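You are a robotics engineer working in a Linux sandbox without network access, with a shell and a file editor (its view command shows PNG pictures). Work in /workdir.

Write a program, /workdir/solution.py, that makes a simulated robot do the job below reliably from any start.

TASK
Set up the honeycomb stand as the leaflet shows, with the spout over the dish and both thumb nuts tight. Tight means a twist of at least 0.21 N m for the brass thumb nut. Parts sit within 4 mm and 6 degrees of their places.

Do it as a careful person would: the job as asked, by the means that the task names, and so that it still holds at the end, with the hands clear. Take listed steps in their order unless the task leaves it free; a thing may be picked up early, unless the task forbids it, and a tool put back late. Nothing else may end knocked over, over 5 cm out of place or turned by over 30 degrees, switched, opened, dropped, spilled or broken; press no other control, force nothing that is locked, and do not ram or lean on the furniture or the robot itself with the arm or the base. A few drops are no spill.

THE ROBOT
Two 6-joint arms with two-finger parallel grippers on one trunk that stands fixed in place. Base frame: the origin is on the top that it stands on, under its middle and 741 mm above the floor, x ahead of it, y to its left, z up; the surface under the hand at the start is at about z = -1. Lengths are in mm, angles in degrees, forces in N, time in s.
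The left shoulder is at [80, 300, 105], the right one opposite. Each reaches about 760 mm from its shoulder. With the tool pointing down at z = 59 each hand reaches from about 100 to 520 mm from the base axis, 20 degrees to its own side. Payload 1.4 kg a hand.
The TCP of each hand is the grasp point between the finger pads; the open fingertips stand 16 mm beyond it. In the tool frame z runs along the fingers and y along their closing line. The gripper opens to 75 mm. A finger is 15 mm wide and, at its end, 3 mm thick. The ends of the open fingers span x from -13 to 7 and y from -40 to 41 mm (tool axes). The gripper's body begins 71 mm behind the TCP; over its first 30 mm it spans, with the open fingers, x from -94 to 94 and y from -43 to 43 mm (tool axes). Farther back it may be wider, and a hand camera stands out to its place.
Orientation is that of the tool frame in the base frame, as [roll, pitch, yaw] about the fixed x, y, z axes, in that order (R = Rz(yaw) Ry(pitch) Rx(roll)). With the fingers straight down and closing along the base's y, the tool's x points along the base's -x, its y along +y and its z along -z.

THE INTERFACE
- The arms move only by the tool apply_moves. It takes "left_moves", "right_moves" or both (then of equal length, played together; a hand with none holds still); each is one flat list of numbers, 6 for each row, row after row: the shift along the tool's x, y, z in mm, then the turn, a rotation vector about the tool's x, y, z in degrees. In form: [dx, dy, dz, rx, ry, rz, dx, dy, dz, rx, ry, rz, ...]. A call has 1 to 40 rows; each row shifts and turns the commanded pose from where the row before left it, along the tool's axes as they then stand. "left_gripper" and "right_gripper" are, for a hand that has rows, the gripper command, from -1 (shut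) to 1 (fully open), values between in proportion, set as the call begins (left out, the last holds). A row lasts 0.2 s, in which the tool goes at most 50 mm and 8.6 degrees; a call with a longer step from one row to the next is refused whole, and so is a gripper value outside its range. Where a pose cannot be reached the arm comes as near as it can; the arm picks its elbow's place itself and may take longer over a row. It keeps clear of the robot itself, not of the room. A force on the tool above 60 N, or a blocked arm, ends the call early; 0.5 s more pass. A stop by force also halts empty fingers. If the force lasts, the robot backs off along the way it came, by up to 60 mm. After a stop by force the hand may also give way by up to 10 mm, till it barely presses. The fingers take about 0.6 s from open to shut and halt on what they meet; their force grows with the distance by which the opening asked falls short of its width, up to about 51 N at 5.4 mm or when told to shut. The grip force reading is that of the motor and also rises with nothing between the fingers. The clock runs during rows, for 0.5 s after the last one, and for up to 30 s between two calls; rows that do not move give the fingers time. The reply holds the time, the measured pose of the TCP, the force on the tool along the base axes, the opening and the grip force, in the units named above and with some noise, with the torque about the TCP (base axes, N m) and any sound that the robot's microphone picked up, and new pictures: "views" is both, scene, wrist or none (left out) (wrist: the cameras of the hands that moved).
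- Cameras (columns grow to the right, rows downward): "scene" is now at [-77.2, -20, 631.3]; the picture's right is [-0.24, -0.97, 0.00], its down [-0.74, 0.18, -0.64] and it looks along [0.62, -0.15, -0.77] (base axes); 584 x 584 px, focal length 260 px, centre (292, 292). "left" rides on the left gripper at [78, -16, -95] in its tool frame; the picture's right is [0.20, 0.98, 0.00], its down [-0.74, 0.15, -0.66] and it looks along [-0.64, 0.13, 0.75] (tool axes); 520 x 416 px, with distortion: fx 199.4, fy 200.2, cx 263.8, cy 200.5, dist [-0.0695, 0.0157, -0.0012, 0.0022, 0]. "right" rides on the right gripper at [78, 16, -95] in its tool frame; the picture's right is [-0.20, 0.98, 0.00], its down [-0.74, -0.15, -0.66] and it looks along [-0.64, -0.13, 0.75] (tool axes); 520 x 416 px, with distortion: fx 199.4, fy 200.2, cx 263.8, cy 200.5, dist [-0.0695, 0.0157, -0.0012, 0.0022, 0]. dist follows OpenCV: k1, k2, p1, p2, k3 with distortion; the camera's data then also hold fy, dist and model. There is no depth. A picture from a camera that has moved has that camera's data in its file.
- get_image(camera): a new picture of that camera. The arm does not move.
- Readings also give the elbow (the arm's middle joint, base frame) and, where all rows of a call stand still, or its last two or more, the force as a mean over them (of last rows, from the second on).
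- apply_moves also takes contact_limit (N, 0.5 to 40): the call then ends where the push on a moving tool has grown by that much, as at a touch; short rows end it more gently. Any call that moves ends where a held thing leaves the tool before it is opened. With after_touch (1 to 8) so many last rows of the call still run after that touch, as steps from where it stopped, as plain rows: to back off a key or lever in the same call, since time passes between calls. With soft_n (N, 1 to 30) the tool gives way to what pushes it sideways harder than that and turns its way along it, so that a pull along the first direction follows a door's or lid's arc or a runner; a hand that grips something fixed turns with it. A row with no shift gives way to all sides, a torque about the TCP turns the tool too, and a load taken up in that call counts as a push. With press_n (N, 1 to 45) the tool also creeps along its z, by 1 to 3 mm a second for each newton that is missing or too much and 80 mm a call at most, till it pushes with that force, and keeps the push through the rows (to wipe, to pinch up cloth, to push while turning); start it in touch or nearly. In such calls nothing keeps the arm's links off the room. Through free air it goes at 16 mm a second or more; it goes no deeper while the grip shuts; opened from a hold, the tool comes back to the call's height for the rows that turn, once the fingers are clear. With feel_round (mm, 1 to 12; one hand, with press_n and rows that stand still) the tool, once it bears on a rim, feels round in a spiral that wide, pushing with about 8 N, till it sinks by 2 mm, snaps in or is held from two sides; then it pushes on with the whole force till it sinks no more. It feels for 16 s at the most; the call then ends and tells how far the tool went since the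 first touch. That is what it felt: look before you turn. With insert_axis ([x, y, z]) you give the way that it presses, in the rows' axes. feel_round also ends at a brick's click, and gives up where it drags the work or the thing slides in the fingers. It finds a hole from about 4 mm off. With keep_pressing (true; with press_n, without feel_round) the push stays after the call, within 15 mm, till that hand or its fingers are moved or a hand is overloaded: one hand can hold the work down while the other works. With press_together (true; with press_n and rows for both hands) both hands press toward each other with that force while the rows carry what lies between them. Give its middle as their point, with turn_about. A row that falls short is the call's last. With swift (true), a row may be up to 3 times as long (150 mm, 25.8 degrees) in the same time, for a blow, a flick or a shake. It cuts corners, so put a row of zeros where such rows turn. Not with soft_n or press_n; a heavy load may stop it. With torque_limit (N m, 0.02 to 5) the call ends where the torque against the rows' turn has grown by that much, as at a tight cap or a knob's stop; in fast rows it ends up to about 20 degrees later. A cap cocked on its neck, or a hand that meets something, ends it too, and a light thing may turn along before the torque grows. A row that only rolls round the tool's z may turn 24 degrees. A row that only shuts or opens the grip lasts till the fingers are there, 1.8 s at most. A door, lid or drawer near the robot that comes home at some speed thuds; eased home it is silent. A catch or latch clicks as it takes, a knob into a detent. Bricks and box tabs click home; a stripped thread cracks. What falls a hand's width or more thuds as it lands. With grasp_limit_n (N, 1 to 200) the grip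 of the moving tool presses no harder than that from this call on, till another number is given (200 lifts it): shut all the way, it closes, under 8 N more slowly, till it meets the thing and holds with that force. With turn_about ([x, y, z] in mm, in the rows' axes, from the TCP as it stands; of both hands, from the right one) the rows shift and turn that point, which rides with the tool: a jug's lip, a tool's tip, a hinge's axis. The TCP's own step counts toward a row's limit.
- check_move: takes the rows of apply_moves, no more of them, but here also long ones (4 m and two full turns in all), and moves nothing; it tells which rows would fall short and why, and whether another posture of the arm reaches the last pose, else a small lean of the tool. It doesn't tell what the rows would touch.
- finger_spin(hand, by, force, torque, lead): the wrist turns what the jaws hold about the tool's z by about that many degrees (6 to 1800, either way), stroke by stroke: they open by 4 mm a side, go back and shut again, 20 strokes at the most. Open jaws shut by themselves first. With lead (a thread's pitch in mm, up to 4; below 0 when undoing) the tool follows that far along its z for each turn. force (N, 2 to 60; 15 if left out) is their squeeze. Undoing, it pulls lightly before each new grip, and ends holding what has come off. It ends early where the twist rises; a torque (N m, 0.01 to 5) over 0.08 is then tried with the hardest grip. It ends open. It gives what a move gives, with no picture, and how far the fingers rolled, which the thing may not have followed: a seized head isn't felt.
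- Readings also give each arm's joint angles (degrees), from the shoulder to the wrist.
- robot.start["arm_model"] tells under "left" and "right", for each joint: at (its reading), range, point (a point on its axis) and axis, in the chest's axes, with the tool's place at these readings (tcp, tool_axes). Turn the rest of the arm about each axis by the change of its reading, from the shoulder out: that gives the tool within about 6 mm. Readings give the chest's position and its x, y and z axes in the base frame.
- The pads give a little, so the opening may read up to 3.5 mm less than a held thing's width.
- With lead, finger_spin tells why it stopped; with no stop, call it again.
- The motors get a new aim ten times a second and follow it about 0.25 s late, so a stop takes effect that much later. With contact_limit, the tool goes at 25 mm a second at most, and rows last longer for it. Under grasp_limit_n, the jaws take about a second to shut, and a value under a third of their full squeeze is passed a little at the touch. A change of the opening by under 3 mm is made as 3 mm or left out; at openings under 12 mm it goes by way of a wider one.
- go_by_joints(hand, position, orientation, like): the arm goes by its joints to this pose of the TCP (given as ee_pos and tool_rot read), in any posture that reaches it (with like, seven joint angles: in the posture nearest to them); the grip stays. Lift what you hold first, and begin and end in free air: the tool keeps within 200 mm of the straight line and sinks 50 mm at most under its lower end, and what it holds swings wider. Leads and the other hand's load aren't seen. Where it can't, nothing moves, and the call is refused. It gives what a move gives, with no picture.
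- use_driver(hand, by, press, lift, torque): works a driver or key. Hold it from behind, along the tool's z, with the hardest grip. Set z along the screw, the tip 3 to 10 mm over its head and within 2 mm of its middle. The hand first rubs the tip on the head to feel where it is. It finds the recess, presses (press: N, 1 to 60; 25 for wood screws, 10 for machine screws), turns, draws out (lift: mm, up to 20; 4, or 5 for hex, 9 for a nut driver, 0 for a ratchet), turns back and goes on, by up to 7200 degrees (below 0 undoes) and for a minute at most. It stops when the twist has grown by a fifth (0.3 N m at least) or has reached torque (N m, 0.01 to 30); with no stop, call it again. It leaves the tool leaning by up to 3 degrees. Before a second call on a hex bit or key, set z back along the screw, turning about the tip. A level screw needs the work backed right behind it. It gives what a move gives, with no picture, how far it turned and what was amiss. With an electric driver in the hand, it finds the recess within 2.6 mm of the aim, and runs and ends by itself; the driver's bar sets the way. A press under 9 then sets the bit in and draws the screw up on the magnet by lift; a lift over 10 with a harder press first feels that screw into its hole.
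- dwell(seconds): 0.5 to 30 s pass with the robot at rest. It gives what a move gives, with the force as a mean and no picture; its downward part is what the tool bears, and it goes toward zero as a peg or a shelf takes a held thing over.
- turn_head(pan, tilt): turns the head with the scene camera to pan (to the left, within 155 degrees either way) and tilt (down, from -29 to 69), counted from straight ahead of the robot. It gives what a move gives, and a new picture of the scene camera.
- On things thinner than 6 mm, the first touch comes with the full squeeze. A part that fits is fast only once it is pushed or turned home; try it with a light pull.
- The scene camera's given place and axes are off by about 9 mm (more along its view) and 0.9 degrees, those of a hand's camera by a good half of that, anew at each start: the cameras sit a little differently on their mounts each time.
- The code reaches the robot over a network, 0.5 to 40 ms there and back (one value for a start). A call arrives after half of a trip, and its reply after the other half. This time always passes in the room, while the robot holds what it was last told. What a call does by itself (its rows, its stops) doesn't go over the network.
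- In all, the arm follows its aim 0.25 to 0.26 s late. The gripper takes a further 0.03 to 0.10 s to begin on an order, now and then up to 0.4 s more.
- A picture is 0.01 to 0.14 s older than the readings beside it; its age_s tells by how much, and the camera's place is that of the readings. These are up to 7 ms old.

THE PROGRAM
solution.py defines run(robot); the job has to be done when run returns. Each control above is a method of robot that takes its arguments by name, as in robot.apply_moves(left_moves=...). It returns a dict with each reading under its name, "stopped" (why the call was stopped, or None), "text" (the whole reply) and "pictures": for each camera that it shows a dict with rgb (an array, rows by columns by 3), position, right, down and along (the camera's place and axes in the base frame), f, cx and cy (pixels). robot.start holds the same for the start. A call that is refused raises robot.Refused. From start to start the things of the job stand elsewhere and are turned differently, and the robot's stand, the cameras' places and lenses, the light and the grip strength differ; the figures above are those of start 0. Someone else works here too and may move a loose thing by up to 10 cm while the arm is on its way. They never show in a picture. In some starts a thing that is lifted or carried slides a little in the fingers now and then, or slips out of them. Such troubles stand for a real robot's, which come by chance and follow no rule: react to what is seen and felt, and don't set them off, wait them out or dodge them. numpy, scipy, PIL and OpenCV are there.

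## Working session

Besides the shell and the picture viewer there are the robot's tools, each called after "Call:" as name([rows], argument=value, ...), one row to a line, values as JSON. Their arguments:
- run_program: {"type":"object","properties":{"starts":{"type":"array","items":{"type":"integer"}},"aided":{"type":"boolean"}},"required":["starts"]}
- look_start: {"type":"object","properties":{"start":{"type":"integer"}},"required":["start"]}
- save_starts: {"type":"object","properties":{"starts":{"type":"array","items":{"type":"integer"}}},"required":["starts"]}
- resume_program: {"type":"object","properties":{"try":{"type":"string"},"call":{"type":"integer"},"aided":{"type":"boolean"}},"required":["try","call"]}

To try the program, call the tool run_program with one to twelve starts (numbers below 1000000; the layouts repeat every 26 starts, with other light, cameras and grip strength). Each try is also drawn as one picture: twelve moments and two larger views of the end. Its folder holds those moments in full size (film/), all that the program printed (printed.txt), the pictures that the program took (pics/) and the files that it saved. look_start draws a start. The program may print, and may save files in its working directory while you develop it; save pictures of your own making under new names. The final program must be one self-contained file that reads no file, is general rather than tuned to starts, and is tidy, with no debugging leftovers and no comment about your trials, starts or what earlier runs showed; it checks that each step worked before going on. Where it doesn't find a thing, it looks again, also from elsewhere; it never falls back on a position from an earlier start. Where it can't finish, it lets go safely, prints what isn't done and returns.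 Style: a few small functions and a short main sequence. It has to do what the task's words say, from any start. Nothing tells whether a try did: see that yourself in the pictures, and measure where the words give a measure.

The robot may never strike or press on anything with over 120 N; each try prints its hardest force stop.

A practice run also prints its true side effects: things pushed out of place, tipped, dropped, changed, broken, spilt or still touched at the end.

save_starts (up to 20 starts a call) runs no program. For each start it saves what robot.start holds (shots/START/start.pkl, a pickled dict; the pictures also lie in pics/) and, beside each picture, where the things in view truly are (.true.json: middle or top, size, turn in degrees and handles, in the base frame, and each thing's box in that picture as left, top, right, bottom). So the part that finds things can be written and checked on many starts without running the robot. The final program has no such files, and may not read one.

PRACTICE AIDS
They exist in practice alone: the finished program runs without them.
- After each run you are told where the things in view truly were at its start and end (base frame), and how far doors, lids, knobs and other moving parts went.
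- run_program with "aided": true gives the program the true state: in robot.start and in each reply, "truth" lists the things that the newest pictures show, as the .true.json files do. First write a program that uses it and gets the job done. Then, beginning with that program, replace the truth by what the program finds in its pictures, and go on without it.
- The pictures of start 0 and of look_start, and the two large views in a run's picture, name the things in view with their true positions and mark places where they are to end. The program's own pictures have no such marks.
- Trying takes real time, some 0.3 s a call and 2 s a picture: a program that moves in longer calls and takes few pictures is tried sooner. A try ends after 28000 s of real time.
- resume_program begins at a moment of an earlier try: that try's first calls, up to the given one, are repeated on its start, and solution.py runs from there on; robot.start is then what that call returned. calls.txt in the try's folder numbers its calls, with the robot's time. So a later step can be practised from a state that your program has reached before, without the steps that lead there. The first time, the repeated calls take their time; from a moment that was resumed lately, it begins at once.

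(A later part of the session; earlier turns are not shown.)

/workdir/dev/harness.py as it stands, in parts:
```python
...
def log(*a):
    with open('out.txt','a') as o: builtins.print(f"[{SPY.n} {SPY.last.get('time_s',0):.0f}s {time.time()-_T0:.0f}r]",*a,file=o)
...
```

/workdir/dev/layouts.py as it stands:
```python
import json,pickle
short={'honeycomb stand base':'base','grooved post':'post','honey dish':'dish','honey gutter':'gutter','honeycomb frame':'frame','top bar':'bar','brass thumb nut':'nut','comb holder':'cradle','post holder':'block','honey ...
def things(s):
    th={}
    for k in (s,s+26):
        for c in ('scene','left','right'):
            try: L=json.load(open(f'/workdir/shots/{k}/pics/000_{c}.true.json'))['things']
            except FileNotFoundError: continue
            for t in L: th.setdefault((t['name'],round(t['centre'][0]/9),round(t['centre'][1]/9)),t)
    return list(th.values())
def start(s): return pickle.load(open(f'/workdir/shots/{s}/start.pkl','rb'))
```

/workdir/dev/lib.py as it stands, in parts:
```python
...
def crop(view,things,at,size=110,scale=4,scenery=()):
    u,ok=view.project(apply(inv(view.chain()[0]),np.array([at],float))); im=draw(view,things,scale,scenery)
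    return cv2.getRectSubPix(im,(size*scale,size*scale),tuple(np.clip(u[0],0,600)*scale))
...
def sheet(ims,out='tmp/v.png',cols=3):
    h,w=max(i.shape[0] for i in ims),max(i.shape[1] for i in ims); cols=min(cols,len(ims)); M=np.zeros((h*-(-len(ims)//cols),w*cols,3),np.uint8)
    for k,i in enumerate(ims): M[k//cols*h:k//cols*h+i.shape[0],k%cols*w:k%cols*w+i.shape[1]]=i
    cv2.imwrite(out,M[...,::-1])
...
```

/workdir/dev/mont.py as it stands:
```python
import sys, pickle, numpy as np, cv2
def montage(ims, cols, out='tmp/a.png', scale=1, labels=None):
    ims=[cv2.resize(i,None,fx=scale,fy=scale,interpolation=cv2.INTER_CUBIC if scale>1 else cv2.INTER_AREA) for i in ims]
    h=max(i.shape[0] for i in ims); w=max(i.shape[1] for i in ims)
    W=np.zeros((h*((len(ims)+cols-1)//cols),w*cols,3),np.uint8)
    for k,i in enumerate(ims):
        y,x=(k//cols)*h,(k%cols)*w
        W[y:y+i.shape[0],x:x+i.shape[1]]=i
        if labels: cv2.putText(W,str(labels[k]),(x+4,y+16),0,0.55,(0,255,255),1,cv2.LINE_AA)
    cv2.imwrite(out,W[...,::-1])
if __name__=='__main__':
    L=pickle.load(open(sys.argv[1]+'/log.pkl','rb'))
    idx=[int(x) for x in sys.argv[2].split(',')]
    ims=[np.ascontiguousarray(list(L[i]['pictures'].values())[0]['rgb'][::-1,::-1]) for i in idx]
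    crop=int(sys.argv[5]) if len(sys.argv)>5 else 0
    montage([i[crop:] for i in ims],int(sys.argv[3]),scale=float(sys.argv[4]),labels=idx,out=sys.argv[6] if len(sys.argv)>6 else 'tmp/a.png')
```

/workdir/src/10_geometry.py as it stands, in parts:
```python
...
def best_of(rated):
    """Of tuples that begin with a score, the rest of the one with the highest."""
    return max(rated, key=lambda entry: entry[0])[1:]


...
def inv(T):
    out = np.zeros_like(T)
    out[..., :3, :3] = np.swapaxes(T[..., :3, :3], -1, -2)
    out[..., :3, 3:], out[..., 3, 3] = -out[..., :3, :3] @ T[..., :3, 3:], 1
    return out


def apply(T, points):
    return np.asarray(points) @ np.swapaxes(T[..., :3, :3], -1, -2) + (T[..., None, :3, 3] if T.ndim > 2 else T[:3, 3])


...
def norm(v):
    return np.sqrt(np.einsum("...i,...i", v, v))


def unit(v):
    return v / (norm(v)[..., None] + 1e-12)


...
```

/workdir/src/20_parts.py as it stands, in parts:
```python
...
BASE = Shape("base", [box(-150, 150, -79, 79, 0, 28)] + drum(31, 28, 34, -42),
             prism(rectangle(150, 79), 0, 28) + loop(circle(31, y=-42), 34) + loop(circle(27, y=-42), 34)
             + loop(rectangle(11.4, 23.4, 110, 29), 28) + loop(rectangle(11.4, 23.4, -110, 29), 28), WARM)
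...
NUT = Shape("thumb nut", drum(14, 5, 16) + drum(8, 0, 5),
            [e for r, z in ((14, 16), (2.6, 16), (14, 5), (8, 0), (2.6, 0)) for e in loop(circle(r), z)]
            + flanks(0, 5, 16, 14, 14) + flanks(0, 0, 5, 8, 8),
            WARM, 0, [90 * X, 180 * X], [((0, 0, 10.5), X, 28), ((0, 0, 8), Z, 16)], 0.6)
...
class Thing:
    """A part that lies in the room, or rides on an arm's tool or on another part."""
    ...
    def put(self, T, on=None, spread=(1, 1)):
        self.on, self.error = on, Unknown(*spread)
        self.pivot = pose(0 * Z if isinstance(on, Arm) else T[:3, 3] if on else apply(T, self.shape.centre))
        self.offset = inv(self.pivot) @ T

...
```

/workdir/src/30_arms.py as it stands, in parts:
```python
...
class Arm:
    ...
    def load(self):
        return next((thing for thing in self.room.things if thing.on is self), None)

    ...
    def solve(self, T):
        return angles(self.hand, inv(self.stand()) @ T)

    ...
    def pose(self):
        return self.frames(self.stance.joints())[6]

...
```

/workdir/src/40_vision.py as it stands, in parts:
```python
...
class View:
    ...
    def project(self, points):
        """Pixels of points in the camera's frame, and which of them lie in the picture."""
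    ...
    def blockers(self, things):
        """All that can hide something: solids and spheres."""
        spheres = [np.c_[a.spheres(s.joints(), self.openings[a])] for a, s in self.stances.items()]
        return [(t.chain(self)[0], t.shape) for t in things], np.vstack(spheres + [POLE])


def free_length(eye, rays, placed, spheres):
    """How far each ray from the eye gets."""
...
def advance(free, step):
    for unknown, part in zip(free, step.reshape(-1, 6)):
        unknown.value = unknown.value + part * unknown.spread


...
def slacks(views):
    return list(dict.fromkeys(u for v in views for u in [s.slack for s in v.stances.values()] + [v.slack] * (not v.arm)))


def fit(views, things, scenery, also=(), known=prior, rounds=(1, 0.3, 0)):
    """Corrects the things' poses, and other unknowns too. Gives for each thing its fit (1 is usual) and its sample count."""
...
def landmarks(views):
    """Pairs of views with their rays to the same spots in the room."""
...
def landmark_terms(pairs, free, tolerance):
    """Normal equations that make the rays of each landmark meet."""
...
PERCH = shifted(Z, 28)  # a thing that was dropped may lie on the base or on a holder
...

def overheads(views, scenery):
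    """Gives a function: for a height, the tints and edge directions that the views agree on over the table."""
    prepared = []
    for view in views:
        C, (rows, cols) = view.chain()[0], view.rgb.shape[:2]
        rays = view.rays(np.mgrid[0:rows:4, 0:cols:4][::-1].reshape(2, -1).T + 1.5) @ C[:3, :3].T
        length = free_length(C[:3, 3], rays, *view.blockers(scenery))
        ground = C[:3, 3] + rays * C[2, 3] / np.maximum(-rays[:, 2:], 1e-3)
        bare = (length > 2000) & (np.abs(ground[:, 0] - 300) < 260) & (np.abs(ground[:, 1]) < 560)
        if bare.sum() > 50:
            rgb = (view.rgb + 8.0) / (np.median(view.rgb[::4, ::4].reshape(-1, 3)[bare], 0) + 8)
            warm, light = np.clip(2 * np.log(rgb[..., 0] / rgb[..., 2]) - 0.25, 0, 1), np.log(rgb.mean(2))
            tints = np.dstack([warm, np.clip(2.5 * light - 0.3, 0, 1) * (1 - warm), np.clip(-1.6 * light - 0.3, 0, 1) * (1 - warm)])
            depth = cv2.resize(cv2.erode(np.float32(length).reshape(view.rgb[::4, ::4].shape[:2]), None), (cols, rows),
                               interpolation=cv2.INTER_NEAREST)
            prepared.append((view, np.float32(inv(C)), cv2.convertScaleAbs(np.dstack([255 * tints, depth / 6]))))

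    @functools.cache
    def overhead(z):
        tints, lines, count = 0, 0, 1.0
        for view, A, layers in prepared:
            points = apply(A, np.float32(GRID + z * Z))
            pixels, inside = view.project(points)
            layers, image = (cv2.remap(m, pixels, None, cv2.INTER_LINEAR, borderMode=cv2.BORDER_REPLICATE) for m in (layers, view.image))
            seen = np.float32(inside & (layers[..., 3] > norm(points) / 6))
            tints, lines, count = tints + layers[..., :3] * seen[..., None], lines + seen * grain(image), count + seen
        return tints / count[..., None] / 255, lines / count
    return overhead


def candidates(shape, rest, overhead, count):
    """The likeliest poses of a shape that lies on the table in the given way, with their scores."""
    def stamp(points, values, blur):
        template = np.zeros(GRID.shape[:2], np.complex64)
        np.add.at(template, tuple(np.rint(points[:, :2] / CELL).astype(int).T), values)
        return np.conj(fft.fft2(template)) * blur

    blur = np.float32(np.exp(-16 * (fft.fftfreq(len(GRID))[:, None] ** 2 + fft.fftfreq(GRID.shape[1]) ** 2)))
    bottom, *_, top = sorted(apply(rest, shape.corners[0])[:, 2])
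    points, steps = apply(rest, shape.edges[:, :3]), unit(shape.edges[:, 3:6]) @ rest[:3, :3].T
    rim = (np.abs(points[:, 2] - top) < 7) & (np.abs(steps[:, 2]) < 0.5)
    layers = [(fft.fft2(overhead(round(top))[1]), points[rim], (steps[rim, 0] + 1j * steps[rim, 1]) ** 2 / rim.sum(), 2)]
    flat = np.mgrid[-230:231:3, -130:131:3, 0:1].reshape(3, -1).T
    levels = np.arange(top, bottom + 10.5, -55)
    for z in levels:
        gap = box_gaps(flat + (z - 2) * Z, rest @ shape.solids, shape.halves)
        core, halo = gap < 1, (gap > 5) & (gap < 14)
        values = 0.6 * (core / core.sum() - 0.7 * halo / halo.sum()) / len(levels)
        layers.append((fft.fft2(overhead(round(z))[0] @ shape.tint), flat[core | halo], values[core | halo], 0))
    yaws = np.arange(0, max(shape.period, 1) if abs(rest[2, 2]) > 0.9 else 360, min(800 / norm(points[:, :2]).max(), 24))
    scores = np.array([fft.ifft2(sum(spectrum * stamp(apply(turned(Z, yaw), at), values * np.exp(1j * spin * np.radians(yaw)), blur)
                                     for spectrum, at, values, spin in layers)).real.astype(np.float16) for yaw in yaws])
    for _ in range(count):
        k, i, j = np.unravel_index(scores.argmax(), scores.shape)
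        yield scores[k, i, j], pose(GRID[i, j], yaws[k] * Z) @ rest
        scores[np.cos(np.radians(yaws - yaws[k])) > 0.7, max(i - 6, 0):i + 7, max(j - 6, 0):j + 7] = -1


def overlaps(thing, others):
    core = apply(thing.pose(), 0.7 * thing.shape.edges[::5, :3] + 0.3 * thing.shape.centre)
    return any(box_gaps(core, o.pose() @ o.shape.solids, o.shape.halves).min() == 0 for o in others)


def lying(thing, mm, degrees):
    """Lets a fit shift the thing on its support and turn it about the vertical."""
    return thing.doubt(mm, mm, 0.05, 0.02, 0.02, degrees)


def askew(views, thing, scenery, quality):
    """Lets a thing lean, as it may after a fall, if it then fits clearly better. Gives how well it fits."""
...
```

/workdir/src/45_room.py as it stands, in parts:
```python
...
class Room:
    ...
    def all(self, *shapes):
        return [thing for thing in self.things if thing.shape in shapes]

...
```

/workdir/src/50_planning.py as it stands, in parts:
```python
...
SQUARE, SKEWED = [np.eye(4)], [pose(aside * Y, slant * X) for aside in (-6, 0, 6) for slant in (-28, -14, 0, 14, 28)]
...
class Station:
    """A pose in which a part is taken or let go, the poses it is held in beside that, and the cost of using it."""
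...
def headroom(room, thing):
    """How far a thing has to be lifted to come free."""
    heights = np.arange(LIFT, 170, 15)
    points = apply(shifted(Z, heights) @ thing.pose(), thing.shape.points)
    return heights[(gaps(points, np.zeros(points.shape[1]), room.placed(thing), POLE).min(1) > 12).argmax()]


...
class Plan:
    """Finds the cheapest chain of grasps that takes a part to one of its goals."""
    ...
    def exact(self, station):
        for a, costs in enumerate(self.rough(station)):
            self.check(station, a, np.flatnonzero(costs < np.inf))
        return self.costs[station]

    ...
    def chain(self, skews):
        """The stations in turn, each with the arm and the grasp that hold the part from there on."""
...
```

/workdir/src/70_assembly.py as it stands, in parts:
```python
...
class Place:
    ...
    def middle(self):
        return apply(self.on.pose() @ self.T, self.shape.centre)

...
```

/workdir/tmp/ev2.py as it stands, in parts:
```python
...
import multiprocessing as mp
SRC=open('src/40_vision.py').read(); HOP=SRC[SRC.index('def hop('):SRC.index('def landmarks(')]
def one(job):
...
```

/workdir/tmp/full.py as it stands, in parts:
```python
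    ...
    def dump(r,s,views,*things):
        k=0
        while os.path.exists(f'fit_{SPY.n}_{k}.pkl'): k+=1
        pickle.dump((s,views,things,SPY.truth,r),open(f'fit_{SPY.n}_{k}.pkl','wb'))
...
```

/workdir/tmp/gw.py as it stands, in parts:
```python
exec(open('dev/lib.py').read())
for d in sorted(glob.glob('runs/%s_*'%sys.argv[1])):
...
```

```bash
cd /workdir && cat runs/053_start329/out.txt | cut -c1-700; ls runs/053_start329/*.pkl; cat src/20_parts.py | sed -n '1,175p'
```

```text
[406 917s 818r] [[283.0, 40.0, 37.0], [488.0, -123.0, 5.0]]
[406 917s 818r] [491.53 -58.22   8.01]
[551 1272s 1092r] [{'name': 'brass thumb nut', 'centre': [488.0, -123.0, 5.0], 'size': [28.0, 28.0, 16.0], 'yaw': 127.0, 'tilt': 0, 'foot_top_z': [-3.0, 13.0]}]
runs/053_start329/replies.pkl
runs/053_start329/survey_457.pkl
runs/053_start329/survey_504.pkl
runs/053_start329/survey_551.pkl
# ---------------------------------------------------------------- the parts

def box(x0, x1, y0, y1, z0, z1, T=np.eye(4)):
    """A solid as its pose and its half sizes."""
    return T @ pose(((x0 + x1) / 2, (y0 + y1) / 2, (z0 + z1) / 2)), np.abs([x1 - x0, y1 - y0, z1 - z0]) / 2


def drum(r, z0, z1, y=0):
    return [box(-0.92 * r, 0.92 * r, -0.38 * r, 0.38 * r, z0, z1, pose(y * Y, a * Z)) for a in (0, 45, 90, 135)]


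def edges(*corners, bulge=(0, 0)):
    """Samples (point, step, bulge) along a polyline. A bulge makes it the outline of a round body."""
    out = []
    for a, b in zip(np.array(corners, float), np.array(corners[1:], float)):
        n = int(norm(b - a) / 2.5) + 1
        share = (np.arange(n)[:, None] + 0.5) / n
        out.append(np.c_[a + share * (b - a), np.tile((b - a) / n, (n, 1)), np.interp(share, (0, 1), bulge)])
    return out


def loop(outline, z):
    return edges(*[(x, y, z) for x, y in outline + outline[:1]])


def prism(outline, z0, z1):
    return loop(outline, z0) + loop(outline, z1) + [edges((x, y, z0), (x, y, z1))[0] for x, y in outline]


def rectangle(a, b, x=0, y=0):
    return [(x - a, y - b), (x + a, y - b), (x + a, y + b), (x - a, y + b)]


def circle(r, x=0, y=0):
    return [(x + r * np.cos(a), y + r * np.sin(a)) for a in np.linspace(0, 2 * np.pi, int(r) + 9)[1:]]


def flanks(x, z0, z1, r0, r1):
    return edges((x, 0, z0), (x, 0, z1), bulge=(r0, r1)) + edges((x, 0, z1), (x, 0, z0), bulge=(r1, r0))


class Shape:
    """Solids, visible edges, tint (warm, light, dark), the turn about z that leaves it the same,
    its other resting turns, where it can be pinched (centre, closing line, width), and its weight."""

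    def __init__(self, name, solids, lines, tint, period=360, tumbles=(), pinches=(), weight=0):
        self.name, self.tint, self.period, self.pinches, self.weight = name, np.float32(tint), period, pinches, weight
        self.solids, self.halves = map(np.array, zip(*solids))
        self.edges = np.vstack(lines)
        self.corners = apply(self.solids, self.halves[:, None] * list(itertools.product((-1, 1), repeat=3)))
        self.centre = (self.corners.min((0, 1)) + self.corners.max((0, 1))) / 2
        self.radius = norm(self.corners - self.centre).max()
        points = np.vstack([apply(T, list(itertools.product(*[np.linspace(-h, h, int(h / 11) + 2) for h in half])))
                            for T, half in solids])
        self.points = points[np.unique(points // 12, axis=0, return_index=True)[1]]
        self.lengthwise = np.eye(3)[np.ptp(points, axis=0).argmax()] * bool(period)
        turns = pose(turn=[(0, 0, 0), *tumbles]) @ pose(-self.centre)
        self.rests, self.ways = [self.grounded(T) for T in turns], turned(Z, np.arange(0, 360, period or 15))

    def grounded(self, T):
        return shifted(Z, -apply(T, self.corners)[..., 2].min()) @ T

    def settled(self, T):
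        """The pose in which it comes to rest when it is let go over the table, tipped about its x axis at most."""
        rest = max(self.rests, key=lambda R: R[2, :3] @ T[2, :3])
        return pose(apply(T, self.centre) * (1, 1, 0), np.degrees(np.arctan2(T[1, 0], T[0, 0])) * Z) @ rest


BOTH, NOWHERE = (1, -1), shifted(Z, -1000)
WARM, LIGHT, DARK = np.eye(3)
BASE = Shape("base", [box(-150, 150, -79, 79, 0, 28)] + drum(31, 28, 34, -42),
             prism(rectangle(150, 79), 0, 28) + loop(circle(31, y=-42), 34) + loop(circle(27, y=-42), 34)
             + loop(rectangle(11.4, 23.4, 110, 29), 28) + loop(rectangle(11.4, 23.4, -110, 29), 28), WARM)
DISH = Shape("dish", drum(29, 24, 34) + drum(26, 0, 24),
             loop(circle(30), 34) + loop(circle(27), 34) + loop(circle(26), 0) + flanks(0, 0, 34, 26, 30),
             LIGHT - WARM, 0, [180 * X],
             [((28 * x, 28 * y, 28), (x, y, 0), 3) for x, y in circle(1)] + [((0, 0, 28), (x, y, 0), 59) for x, y in circle(1)], 0.6)
POST = Shape("post", [box(-11, 3, -23, 23, 0, 190), box(-11, 11, -23, 23, 0, 66), box(-6.1, -1.9, -2.1, 2.1, 190, 209)]
             + [box(-11, 11, 13 * s, 23 * s, 0, 190) for s in BOTH],
             [edges((x, y, 2), (x, y, 190))[0] for x, y in rectangle(11, 23)] + loop(rectangle(11, 23), 2)
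             + loop([(11, 15), (11, 23), (-11, 23), (-11, -23), (11, -23), (11, -15), (3, -15), (3, 15)], 190)
             + edges((11, 13, 186), (11, 13, 66), (11, -13, 66), (11, -13, 186)) + flanks(-4, 191, 209, 3, 3),
             WARM, 360, [90 * Y, -90 * Y, 90 * X, -90 * X],
             [((0, 0, z), Y, 46) for z in (15, 60, 90, 120, 150, 178)] + [((0, 0, 52), X, 22)]
             + [((0, 13 * s, z), X, 22) for z in (90, 130, 175) for s in BOTH], 1.3)
POST_TOP, STUD = copy.copy(POST), copy.copy(POST)
STUD.edges = POST.edges[POST.edges[:, 2] > 190.5]
POST_TOP.edges = POST.edges[(POST.edges[:, 2] > 189) & (np.abs(POST.edges[:, 1]) < 16)]
TRAY = [(10, -43), (94, 0), (94, 43), (-94, 43), (-94, 0), (-10, -43)]
GUTTER = Shape("gutter", [box(-94, 94, 41, 43, 0, 22), box(-94, 94, 0, 43, 0, 9)]
               + [solid for s in BOTH for solid in (
                   box(92 * s, 94 * s, 0, 43, 0, 22), box(92 * s, 106 * s, 9, 33, 0, 22),
                   box(-47, 47, 0, 2, 0, 22, pose((52 * s, -21.5, 0), 27.1 * s * Z)),
                   box(-47, 47, 0, 40, 0, 3, pose((52 * s, -21.5, 0), 27.1 * s * Z)))],
               edges(*[(x, y, 22) for x, y in TRAY]) + loop(TRAY, 2) + [edges((x, y, 2), (x, y, 22))[0] for x, y in TRAY]
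               + edges(*[(x, y, 22) for x, y in ((9, -41.2), (92, 1.2), (92, 41), (-92, 41), (-92, 1.2), (-9, -41.2))])
               + prism(rectangle(6, 12, 100, 21), 0, 22) + prism(rectangle(6, 12, -100, 21), 0, 22),
               0.3 * LIGHT - WARM, 360, [180 * X, -90 * X],
               [((x, 42, 19.5), Y, 2) for x in (-70, -35, 0, 35, 70)]
               + [((x * s, 0.512 * x - 47, 12.5 + 0.04 * x), (43 * s, -84, 0), 2) for x in (22, 45, 68) for s in BOTH], 1.8)
FRAME = Shape("comb frame", [box(-106, 106, -12, 12, 0, 100)],
              prism(rectangle(106, 12), 0, 100) + edges((-98, 12, 10), (-98, 12, 90), (98, 12, 90), (98, 12, 10))
              + edges((-98, -12, 10), (-98, -12, 90), (98, -12, 90), (98, -12, 10)), WARM, 180, [0 * X, 90 * X],
              [((x, 0, 94), Y, 24) for x in range(-80, 81, 20)], 4.7)
BAR = Shape("top bar", [box(-127, 127, -18, 18, 0, 12)],
            prism(rectangle(127, 18), 0, 12) + [e for s in BOTH for z in (0, 12) for e in loop(circle(3.8, 114 * s), z)],
            WARM, 180, [90 * X],
            [((x, 0, 8), Y, 36) for x in range(-90, 91, 30)] + [((x, 6 * s, 6), Z, 12) for x in (-60, 0, 60) for s in BOTH], 0.7)
NUT = Shape("thumb nut", drum(14, 5, 16) + drum(8, 0, 5),
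            [e for r, z in ((14, 16), (2.6, 16), (14, 5), (8, 0), (2.6, 0)) for e in loop(circle(r), z)]
            + flanks(0, 5, 16, 14, 14) + flanks(0, 0, 5, 8, 8),
            WARM, 0, [90 * X, 180 * X], [((0, 0, 10.5), X, 28), ((0, 0, 8), Z, 16)], 0.6)
for reversible in (FRAME, BAR):
    reversible.ways = np.vstack([reversible.ways, reversible.ways @ pose(2 * reversible.centre, 180 * X)])
CRADLE = Shape("comb holder", [box(-115, 115, -40, 40, 0, 22)], prism(rectangle(115, 40), 0, 22), DARK, 180)
BLOCK = Shape("post holder", [box(-75, 75, -40, 40, 0, 28)], prism(rectangle(75, 40), 0, 28), DARK, 180, [90 * X, 90 * Y])
LEAFLET = Shape("leaflet", [box(-210, 210, -4, 0, 0, 303, pose((0, y, 1), lean * X)) for y, lean in ((127, 29.2), (-169, -29.2))],
                edges((-211, 127, 1), (211, 127, 1), (211, -21, 266), (-211, -21, 266), (-211, 127, 1)), LIGHT, 180)
UNSEEN = Shape("what the leaflet hides", [box(-330, 330, -500, -40, 0, 270)], loop(rectangle(330, 230, y=-270), 0), DARK)
PLATE = Shape("arm plate", [box(-40, 40, -104, 104, 0, 12)], prism(rectangle(40, 104), 0, 12), DARK)
CLARITY = {POST: 0.48, FRAME: 0.48, BAR: 0.46, GUTTER: 0.36, BASE: 0.33, DISH: 0.32, NUT: 0.3}  # the share of its edges that shows


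class Unknown:
    """Six numbers that pictures can correct, and how far off they may be."""

    def __init__(self, *spread):
        self.value, self.mean, self.spread = np.zeros(6), np.zeros(6), np.repeat(spread, 6 // len(spread)).astype(float)

    def pose(self):
        return pose(self.value[:3], self.value[3:])


class Thing:
    """A part that lies in the room, or rides on an arm's tool or on another part."""

    def __init__(self, shape, T=NOWHERE):
        self.shape, self.weight, self.missing = shape, shape.weight, False
        self.put(T)

    def put(self, T, on=None, spread=(1, 1)):
        self.on, self.error = on, Unknown(*spread)
        self.pivot = pose(0 * Z if isinstance(on, Arm) else T[:3, 3] if on else apply(T, self.shape.centre))
        self.offset = inv(self.pivot) @ T

    def doubt(self, *spread):
        self.put(self.local(), self.on, spread)
        return self

    def local(self):
        return self.pivot @ self.error.pose() @ self.offset

    def pose(self):
        return self.on.pose() @ self.local() if self.on else self.local()

    def middle(self):
        return apply(self.pose(), self.shape.centre)

    def chain(self, view):
        """Its pose when the view was taken, and how each unknown moves it."""
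        under, moves = self.on.chain(view) if self.on else (np.eye(4), {})
        return under @ self.local(), {**moves, self.error: screws(under @ self.pivot @ self.error.pose())}
```

```bash
cd /workdir && cat > tmp/n1.py <<'E'
exec(open('dev/lib.py').read())
room,views,(groups,)=pickle.load(open('runs/053_start329/survey_551.pkl','rb'))
b=room.all(BASE)[0]; at=apply(b.pose(),(-40,-39,40)); print(at)
ims=[]
for k,v in enumerate(views):
    C=v.chain()[0]; u,ok=v.project(apply(inv(C),at[None]))
    if ok[0] and free_length(C[:3,3],unit(at-C[:3,3])[None],*v.blockers(room.things))[0]>norm(at-C[:3,3])-14:
        im=crop(v,[],at,66,4); cv2.putText(im,f'{k} {norm(at-C[:3,3]):.0f}',(4,16),0,.6,(255,255,0),2); ims.append(im)
print(len(views),len(ims)); sheet(ims,cols=6)
E
python tmp/n1.py
```

```text
[284.27  40.76  39.62]
75 10
```

View /workdir/tmp/v.png

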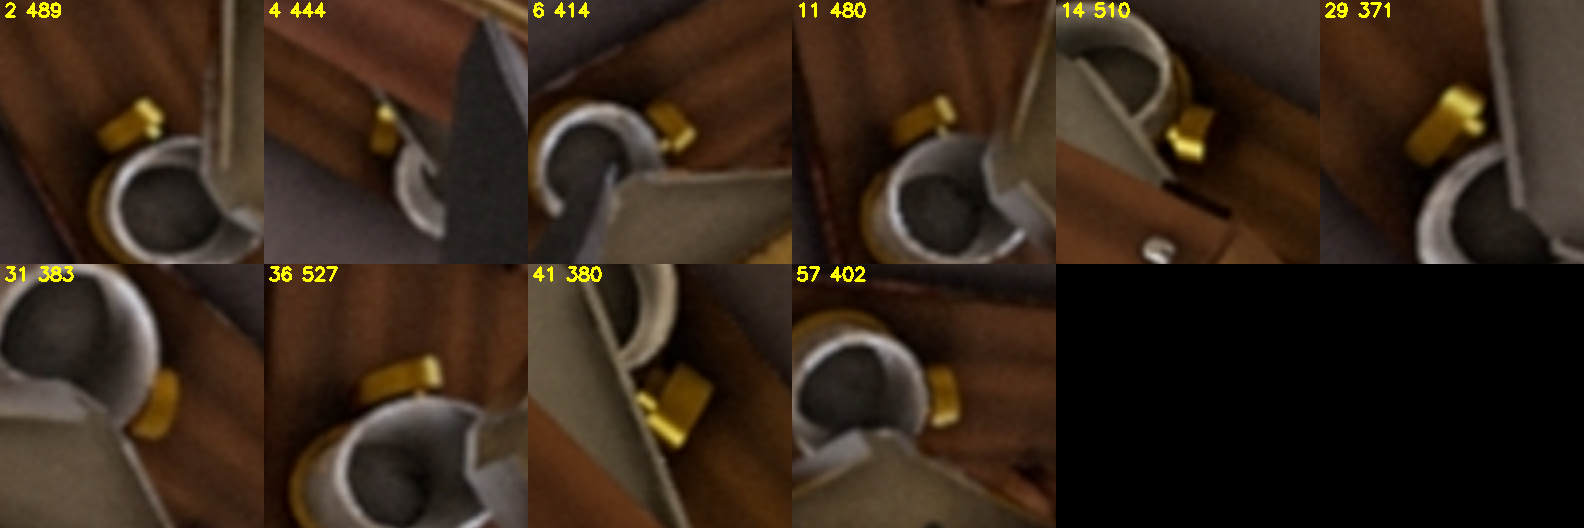

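```bash
cd /workdir && cat src/50_planning.py; sed -n '/^class Thing/,$p' src/20_parts.py | sed -n '30,80p'; sed -n '170,187p' src/10_geometry.py
```

```text
# ---------------------------------------------------------------- planning

BACK, LIFT = 45, 35
SQUARE, SKEWED = [np.eye(4)], [pose(aside * Y, slant * X) for aside in (-6, 0, 6) for slant in (-28, -14, 0, 14, 28)]


def gaps(centres, radii, placed, spheres):
    """How far spheres are from the table, placed shapes and other spheres, up to 50."""
    points, gap = centres.reshape(-1, 3), np.minimum(centres[..., 2], radii + 50).ravel()
    groups = np.array_split(spheres, len(spheres) // 16 + 1)
    middles = [apply(T, shape.centre) for T, shape in placed] + [group[:, :3].mean(0) for group in groups]
    apart = cdist(middles, points)
    for (T, shape), far in zip(placed, apart):
        near = np.flatnonzero(far - shape.radius < gap)
        if len(near):
            gap[near] = np.minimum(gap[near], box_gaps(points[near], T @ shape.solids, shape.halves))
    for group, middle, far in zip(groups, middles[len(placed):], apart[len(placed):]):
        near = np.flatnonzero(far - (norm(group[:, :3] - middle) + group[:, 3]).max() < gap)
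        gap[near] = np.minimum(gap[near], (cdist(group[:, :3], points[near]) - group[:, 3:]).min(0))
    return gap.reshape(centres.shape[:-1]) - radii


def arm_gaps(centres, radii, placed, spheres):
    """Like gaps, for an arm's spheres. The hand also keeps off its own upper arm, though at need it may come close."""
    gap = gaps(centres, radii, placed, np.vstack([POLE + (0, 0, 0, 14), *spheres]))
    hand = slice(-sum(map(len, LIMBS.values())))
    for k in range(-len(LIMBS[1]) - 2, 0):
        apart = norm(centres[:, hand] - centres[:, k, None]) - radii[hand] - radii[k]
        gap[:, hand] = np.minimum(gap[:, hand], np.maximum(apart - 8, 0.3 * apart + 5))
    return gap[:, :-1]


def route(arm, goal, opening):
    """Joint angles between which the arm can go straight to the goal, clear of everything."""
    placed, others, ends = arm.room.placed(), [arm.other.body(load=arm.other.load)], np.array([arm.goal, goal])

    def clearance(q):
        return arm_gaps(*arm.spheres(q, opening, arm.load), placed, others)

    def farthest(a, b):
        """How far the way from a to b is free. Near its two ends, the route may be as tight as they are."""
        steps = np.linspace(a, b, int(norm((b - a) * LEVERS) / 12) + 2)[1:]
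        for q in np.array_split(steps, len(steps) // 12 + 1):
            needed = (tight + (margin / 80) ** 2 * np.maximum(cdist(q * LEVERS, ends * LEVERS) + 4 * margin - 120, 0)[..., None]).min(1)
            free = (clearance(q) > np.minimum(needed, margin)).all(1) & (arm.leeway(q, opening) > spare)
            if not free.all():
                return np.vstack([a, q])[free.argmin()]
            a = q[-1]
        return b

    def grow(tree, target):
        way = tree[norm(([way[-1] for way in tree] - target) * LEVERS).argmin()]
        tree.append(way + [farthest(way[-1], target)])
        return tree[-1][-1]

    def shorten(way):
        nodes, short = [q for a, b in zip(way, way[1:]) for q in np.linspace(a, b, 4)[1:]], way[:1]
        while nodes:
            k = next((k for k in reversed(range(len(nodes))) if farthest(short[-1], nodes[k]) is nodes[k]), 0)
            nodes, short = nodes[k + 1:], short + [nodes[k]]
        return short

    tight, spare = np.minimum(clearance(ends), 0.8 * clearance(ends)) - 1, min(2, *arm.leeway(ends, opening)) - 0.1
    trees, margin = ([[ends[0]]], [[goal]]), 30
    for attempt in range(3000):
        spread = RNG.uniform(5, 70) * RNG.normal((0, -0.4, -0.3, 0, 0, 0), 4 / LEVERS)
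        target = ends[0] + np.clip(RNG.uniform(-0.4, 1.4), 0, 1) * (goal - ends[0]) + spread
        if attempt % 6 in (1, 2):
            target = arm.solve(shifted(Z, RNG.uniform(0, 10) ** 2) @ arm.frames(ends[attempt % 2])[6] @ shifted(Z, -RNG.uniform(0, 11) ** 2))
        node = grow(trees[attempt % 2], np.clip(target, *(RANGE.T + arm.offsets.value + [[2], [-2]])) if attempt else goal)
        if grow(trees[1 - attempt % 2], node) is node:
            return shorten(shorten(trees[1][-1] + trees[0][-1][-2::-1])[::-1])
        margin = max(0.9988 * margin, 7)
    raise NoWay("no free path")


@functools.cache
def grasps(shape):
    """Tool poses in a part's frame that leave the hand clear of it, their widths, and what speaks against them."""
    found = []
    for (centre, across, width), flip, shallow in itertools.product(shape.pinches, BOTH, (0, 1)):
        turn = Rotation.align_vectors([flip * np.array(across)], [Y])[0].as_rotvec(degrees=True)
        G = pose(centre, turn) @ turned(Y, np.arange(0, 360, 5 if shape is NUT else 10)) @ shifted(Z, -10 * shallow)
        for hand in SIDE:
            centres, radii = hand_spheres(hand, width + 10)
            gap = box_gaps(apply(G, centres).reshape(-1, 3), shape.solids, shape.halves).reshape(len(G), len(radii)) - radii
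            G = G[(gap > np.where(centres[:, 2] < -65, 8, 0)).all(1)]
        found += [(T, width, 0.6 * shallow) for T in G]
    return [np.array(column) for column in zip(*found)]


class Station:
    """A pose in which a part is taken or let go, the poses it is held in beside that, and the cost of using it."""

    def __init__(self, kind, T, lift, cost=0, swing=0, skew=np.eye(4)):
        self.kind, self.T, self.cost, self.skew = kind, T, cost, skew
        self.grace = 1.5 if kind == "start" else 0.5  # what was planned for a later grip must still pass when it is due
        self.held = shifted(Z, np.linspace(0, lift, int(lift / 30) + 1 + (lift > 0))) @ T
        if swing:
            self.held = np.vstack([T @ turned(Z, [swing, swing / 2]), self.held])


def headroom(room, thing):
    """How far a thing has to be lifted to come free."""
    heights = np.arange(LIFT, 170, 15)
    points = apply(shifted(Z, heights) @ thing.pose(), thing.shape.points)
    return heights[(gaps(points, np.zeros(points.shape[1]), room.placed(thing), POLE).min(1) > 12).argmax()]


def free_spots(room, thing, margin=35):
    """Poses in which a thing can stand on the table, between the other things and clear of them. Tight ones come last."""
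    shape, placed = thing.shape, room.placed(thing)
    spots = RNG.dirichlet(np.full(len(placed), 0.15), 1200) @ np.array([T[:3, 3] * (1, 1, 0) for T, _ in placed])
    poses = pose(spots, np.outer(RNG.uniform(0, 360, len(spots)), Z)) @ shape.rests[0]
    around = apply(poses, shape.points[::3]) * (1, 1, 0) + 60 * Z
    raised = [(shifted(Z, 54) @ T, other) for T, other in placed]
    clear = gaps(around, np.zeros(around.shape[1]), raised, POLE).min(1)
    return poses[np.argsort(-np.minimum(clear, 35), kind="stable")[:min(np.sum(clear > margin), 150)]]


def waystations(room, thing):
    """Spots on the table for a new grip, and poses in the air for a hand-over. A nut is stood on its rim instead."""
    shape, spots = thing.shape, free_spots(room, thing)
    stations = [Station("table", T, LIFT, 3 + shape.centre[2] / 12) for T in spots]
    if shape is NUT:
        return stations + [Station("table", shape.grounded(T @ turned(X, tip)), LIFT, 6 + abs(tip - 93) / 6)
                           for T in spots for tip in (80, 90, 105)]
    turns = np.vstack([Rotation.random(170, RNG).as_rotvec(degrees=True), np.outer(RNG.uniform(0, 360, 80), Z)])
    aloft = pose(RNG.uniform((220, -130, 150), (480, 130, 430), (250, 3)), turns) @ pose(-shape.centre)
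    return stations + [Station("air", T, 0, 3 + 200 / shape.radius) for T in aloft]


class Plan:
    """Finds the cheapest chain of grasps that takes a part to one of its goals."""

    def __init__(self, room, thing, goals, between):
        self.room, self.thing, self.goals, self.between = room, thing, goals, between
        self.G, self.widths, self.flaws = grasps(thing.shape)
        if thing.on in room.arms:
            self.G = np.vstack([self.G, [inv(thing.local())]])
            self.widths, self.flaws = np.r_[self.widths, thing.on.opening], np.r_[self.flaws, 0]
        self.costs, self.checked = {}, set()
        self.hands = [hand_spheres(hand, np.minimum(self.widths + 24, 75)) for hand in SIDE]
        marks = apply(self.G, [(0, 0, 0), (-40, 0, -60), (-44, 0, -130), (80, 0, -105)])
        sizes = (20, 58, 50, 40)
        self.clash = np.any([cdist(marks[:, i], marks[:, j]) < sizes[i] + sizes[j] for i in range(4) for j in range(4)], 0)

    def rough(self, station):
        """Cost of each arm and grasp at a station, judged by reach, height and balance alone."""
        if station not in self.costs:
            tools, shape = station.T @ self.G @ station.skew, self.thing.shape
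            spare, worry = np.stack([(arm.leeway(q), arm.worry(q)) for arm in self.room.arms for q in [arm.solve(tools)]], 1)
            low = tools[:, 2, 3] + [((centres @ tools[:, 2, :3, None])[..., 0] - radii).min(1) for centres, radii in self.hands]
            torque = shape.weight * norm((tools[:, :3, 3] - apply(station.T, shape.centre))[:, :2])
            possible = (spare > 2 - station.grace) & (low > 0.5 - station.grace)
            self.costs[station] = np.where(possible, worry + (torque / 100) ** 2 + self.flaws, np.inf)
        return self.costs[station]

    def postures(self, station, a, g):
        """An arm's leeway, its spheres and the gaps they should keep, while it uses grasps at a station."""
        arm, G = self.room.arms[a], self.G[g][:, None] @ station.skew
        tools = np.concatenate([station.held @ G, station.T @ G @ shifted(Z, [-BACK / 3, -BACK * 2 / 3])], 1)
        opening = np.minimum(self.widths[g] + (12 if station.kind == "goal" else 24), 75)
        q = arm.solve(tools)
        centres, radii = arm.spheres(q.reshape(-1, 6), opening.repeat(q.shape[1]))
        wanted = 1.5 + 0.07 * np.maximum(norm(centres - tools[..., :3, 3].reshape(-1, 1, 3)) - 20, 0)
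        return arm.leeway(q, opening[:, None]).min(1), centres, radii, wanted

    def check(self, station, a, g, partner=()):
        """Adds what the way in and out and the surroundings cost, and gives the sum of that."""
        g = [k for k in g if (station, a, k, *partner) not in self.checked]
        if not g:
            return 0
        self.checked.update((station, a, k, *partner) for k in g)
        spare, centres, radii, wanted = self.postures(station, a, g)
        other = self.room.arms[1 - a]
        others = [other.body(other.berth, 75)]
        others += [other.body(other.solve(station.T @ self.G[h]), min(self.widths[h] + 24, 75)) for h in partner]
        gap = arm_gaps(centres, radii, self.room.placed(self.thing), others)
        clear = ((gap + station.grace) / wanted[:, :-1]).reshape(len(g), -1).min(1)
        extra = np.where((spare > 0) & (clear > 0), 5 * np.exp(-np.abs(spare) / 2) + 8 * np.exp(-2.5 * np.abs(clear)), np.inf)
        self.costs[station][a, g] += extra
        return extra.sum()

    def exact(self, station):
        for a, costs in enumerate(self.rough(station)):
            self.check(station, a, np.flatnonzero(costs < np.inf))
        return self.costs[station]

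    def extend(self, value, chains):
        """Allows one more change of grip. Gives, for each arm and grasp, the cost still to come and its chain."""
        better, longer = value.copy(), dict(chains)
        for station in self.between:
            costs = self.rough(station)
            onward = costs + value + station.cost
            for a in (0, 1):
                b = 1 - a if station.kind == "air" else onward.min(1).argmin()
                old, new = np.flatnonzero(costs[a] + onward[b].min() < better[a]), np.flatnonzero(onward[b] < np.inf)
                if len(old):
                    totals = np.where(self.clash[old][:, new] & (station.kind == "air"), np.inf, costs[a, old, None] + onward[b, new])
                    for g, total, h in zip(old, totals.min(1), new[totals.argmin(1)]):
                        if total < better[a, g]:
                            better[a, g], longer[a, g] = total, [(station, b, h)] + chains[b, h]
        return better, longer

    def chain(self, skews):
        """The stations in turn, each with the arm and the grasp that hold the part from there on."""
        thing, lift = self.thing, headroom(self.room, self.thing)
        ways = thing.shape.ways if thing.shape in (NUT, FRAME) else SQUARE
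        starts = [Station("start", thing.pose() @ way, lift, norm(twist(skew)) / 4, skew=skew) for way in ways for skew in skews]
        if thing.on in self.room.arms:
            firsts = np.full((1, 2, len(self.G)), np.inf)
            firsts[0, self.room.arms.index(thing.on), -1] = 0
        else:
            firsts = np.array([self.exact(start) + start.cost for start in starts])
        first, last = firsts.min(0), np.array([self.exact(goal) + goal.cost for goal in self.goals])
        direct = {(a, g): [(self.goals[k], a, g)] for (a, g), k in np.ndenumerate(last.argmin(0))}
        best, total = None, np.inf
        for patience in np.linspace(1.5, 20, 200):
            value, chains = last.min(0), direct
            for changes in (1, 2, 3):
                if (first + value).min() > first.min() + last.min() + 4 * changes:
                    value, chains = self.extend(value, chains)
            a, g = np.unravel_index((first + value).argmin(), value.shape)
            cost, chain = (first + value)[a, g], [(starts[firsts[:, a, g].argmin()], a, g)] + chains[a, g]
            if total <= cost + patience:
                break
            for (_, a, g), (station, b, h) in zip(chain, chain[1:-1]):
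                cost += self.check(station, a, [g], (h,) * (station.kind == "air"))
                cost += self.check(station, b, [h], (g,) * (station.kind == "air"))
            if cost < total:
                best, total = chain, cost
        if not best:
            raise NoWay("no way to grasp it and bring it there")
        return [(station, self.room.arms[a], self.G[g], self.widths[g]) for station, a, g in best]
    for chain in chains:
        chain = np.array(chain, float)
        out.append(chain[:1])
        for a, b in zip(chain, chain[1:]):
            out.append(np.linspace(a, b, int(norm((b - a)[:3]) / max(0.65 * (a[3] + b[3]), 10)) + 2)[1:])
    return np.vstack(out)


FINGER = beads([(4, 2, 13, 3), (-5, 12, -57, 13), (-82, 13, -59, 13), (-38, 9, -32, 9), (-1, 2, 11, 3)],
               [(-18, 9, -28, 9)])
PALM = beads(*[[(-1, y, -75, 12), (-83, y, -75, 12)] for y in (-28, 0, 28)],
             [(-44, 0, -105, 31), (-44, 0, -185, 34)], [(-82, 0, -97, 14)])
CAMERA = beads([(-8, -5, -122, 7), (66, -15, -114, 7)], [(89, -18, -109, 19)])
LIMBS = {0: beads([(15, 0, 41, 56)]), 1: beads([(0, 0, 60, 48), (0, 0, 264, 50)]),
         2: beads([(245, 0, 60, 48), (25, 0, 40, 62)]), 3: beads([(40, 0, 40, 34), (74, 0, 65, 44)])}
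FEET = pose([(60, 300, 40), (60, -300, 40), (0, 0, 30)]), np.array([(16, 85, 0), (16, 85, 0), (22, 22, 4)])
```

```bash
cd /workdir && cat > tmp/n2.py <<'E'
exec(open('dev/lib.py').read())
room,views,(groups,)=pickle.load(open('runs/053_start329/survey_457.pkl','rb'))
nut=groups[0][0]
pairs, free = landmarks(views), slacks(views)
for tolerance in (20, 12, 8, 5, 3, 2, 1.4, 1, 1, 0.8): advance(free, np.linalg.solve(*landmark_terms(pairs, free, tolerance)))
b=room.all(BASE)[0]; at=apply(b.pose(),(-40,-39,0)); known=[t for t in room.things if t is not nut]
pickle.dump((room,views,nut),open('tmp/n329.pkl','wb'))
R=[]
for y in range(0,360,30):
    t=lying(Thing(NUT,PERCH@pose(at,y*Z)@NUT.rests[1]),4,20); o=overlaps(t,known); q=fit(views,[t],known); print(y,o,q,t.middle(),overlaps(t,known)); R.append((q[0][0],t))
t=best_of(R)[0]; print(askew(views,t,known,max(r[0] for r in R)), t.pose()[2,:3]); nut.put(t.pose())
P=Plan(room,nut,[],[])
for skews in (SQUARE,SKEWED):
    c=np.array([P.exact(Station('start',nut.pose()@way,headroom(room,nut),skew=s)) for way in NUT.ways for s in skews]); print(headroom(room,nut),np.isfinite(c).sum((0,2)),c.min((0,2)))
E
python tmp/n2.py
```

```text
0 False (array([0.25]), array([88])) [283.19  41.14  40.5 ] False
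30 False (array([0.37]), array([89])) [284.67  40.52  40.5 ] False
60 False (array([0.69]), array([97])) [286.25  39.11  40.5 ] False
90 False (array([0.14]), array([84])) [279.14  42.69  40.5 ] True
120 False (array([0.19]), array([93])) [285.07  35.84  40.5 ] False
150 False (array([0.23]), array([90])) [283.95  40.47  40.5 ] False
180 False (array([0.18]), array([93])) [281.83  39.69  40.5 ] False
210 False (array([0.23]), array([97])) [288.    37.12  40.5 ] False
240 False (array([0.54]), array([103])) [290.58  37.36  40.5 ] False
270 False (array([0.27]), array([87])) [287.29  39.11  40.5 ] False
300 False (array([0.18]), array([84])) [278.69  40.99  40.5 ] True
330 False (array([0.21]), array([91])) [285.93  43.56  40.5 ] False
0.6872435771814525 [-0.  1. -0.]
80 [0 0] [inf inf]
80 [0 2] [inf 6.9]
```

```bash
cd /workdir && diff -r src bak/src_13; cat dev/ed.py; cat > tmp/n3.py <<'E'
exec(open('dev/lib.py').read())
room,views,nut=pickle.load(open('tmp/n329.pkl','rb'))
known=[t for t in room.things if t.shape is not NUT]
src=open('src/40_vision.py').read(); a=src.index('def overheads'); b=src.index('def candidates')
code=src[a:b].replace("tints = np.dstack([warm,","tints = np.dstack([warm, np.clip(1.5*np.log(rgb[...,1]/rgb[...,2])-0.5,0,1), np.clip(2*np.log(rgb[...,1]**2/rgb[...,2]/rgb[...,0]),0,1)]) if 1 else np.dstack([warm,")
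exec(code)
oh=overheads(views,known); ims=[]
for z in (16,42,56):
    t=oh(z)[0][:190,110:320]
    ims+=[cv2.resize(np.uint8(255*np.dstack([t[...,k]]*3))[::-1,::-1],None,fx=2.4,fy=2.4) for k in range(3)]
sheet(ims)
E
python tmp/n3.py
```

```text
diff -r src/60_handling.py bak/src_13/60_handling.py
166,167c166
<             elif arm_gaps(*arm.spheres(np.array([arm.goal] * 2), np.array([arm.opening, 75])), room.placed(),
<                           [arm.other.body(load=arm.other.load)]).min() < 15:
---
>             elif arm_gaps(*arm.spheres(arm.goal[None], 75), room.placed(), [arm.other.body(load=arm.other.load)]).min() < 15:
def sub(p,a,b,n=1):
    p=path(p); s=open(p).read(); assert s.count(a)>=1,(p,a); open(p,'w').write(s.replace(a,b) if n==0 else s.replace(a,b,n))
def cut(p,a,b,new):
    p=path(p); s=open(p).read(); i=s.index(a); j=s.index(b,i) if b else len(s); open(p,'w').write(s[:i]+new+s[j:])
def path(p):
    import glob
    return glob.glob(f'/workdir/src/{p}_*.py')[0] if isinstance(p,int) else p
```

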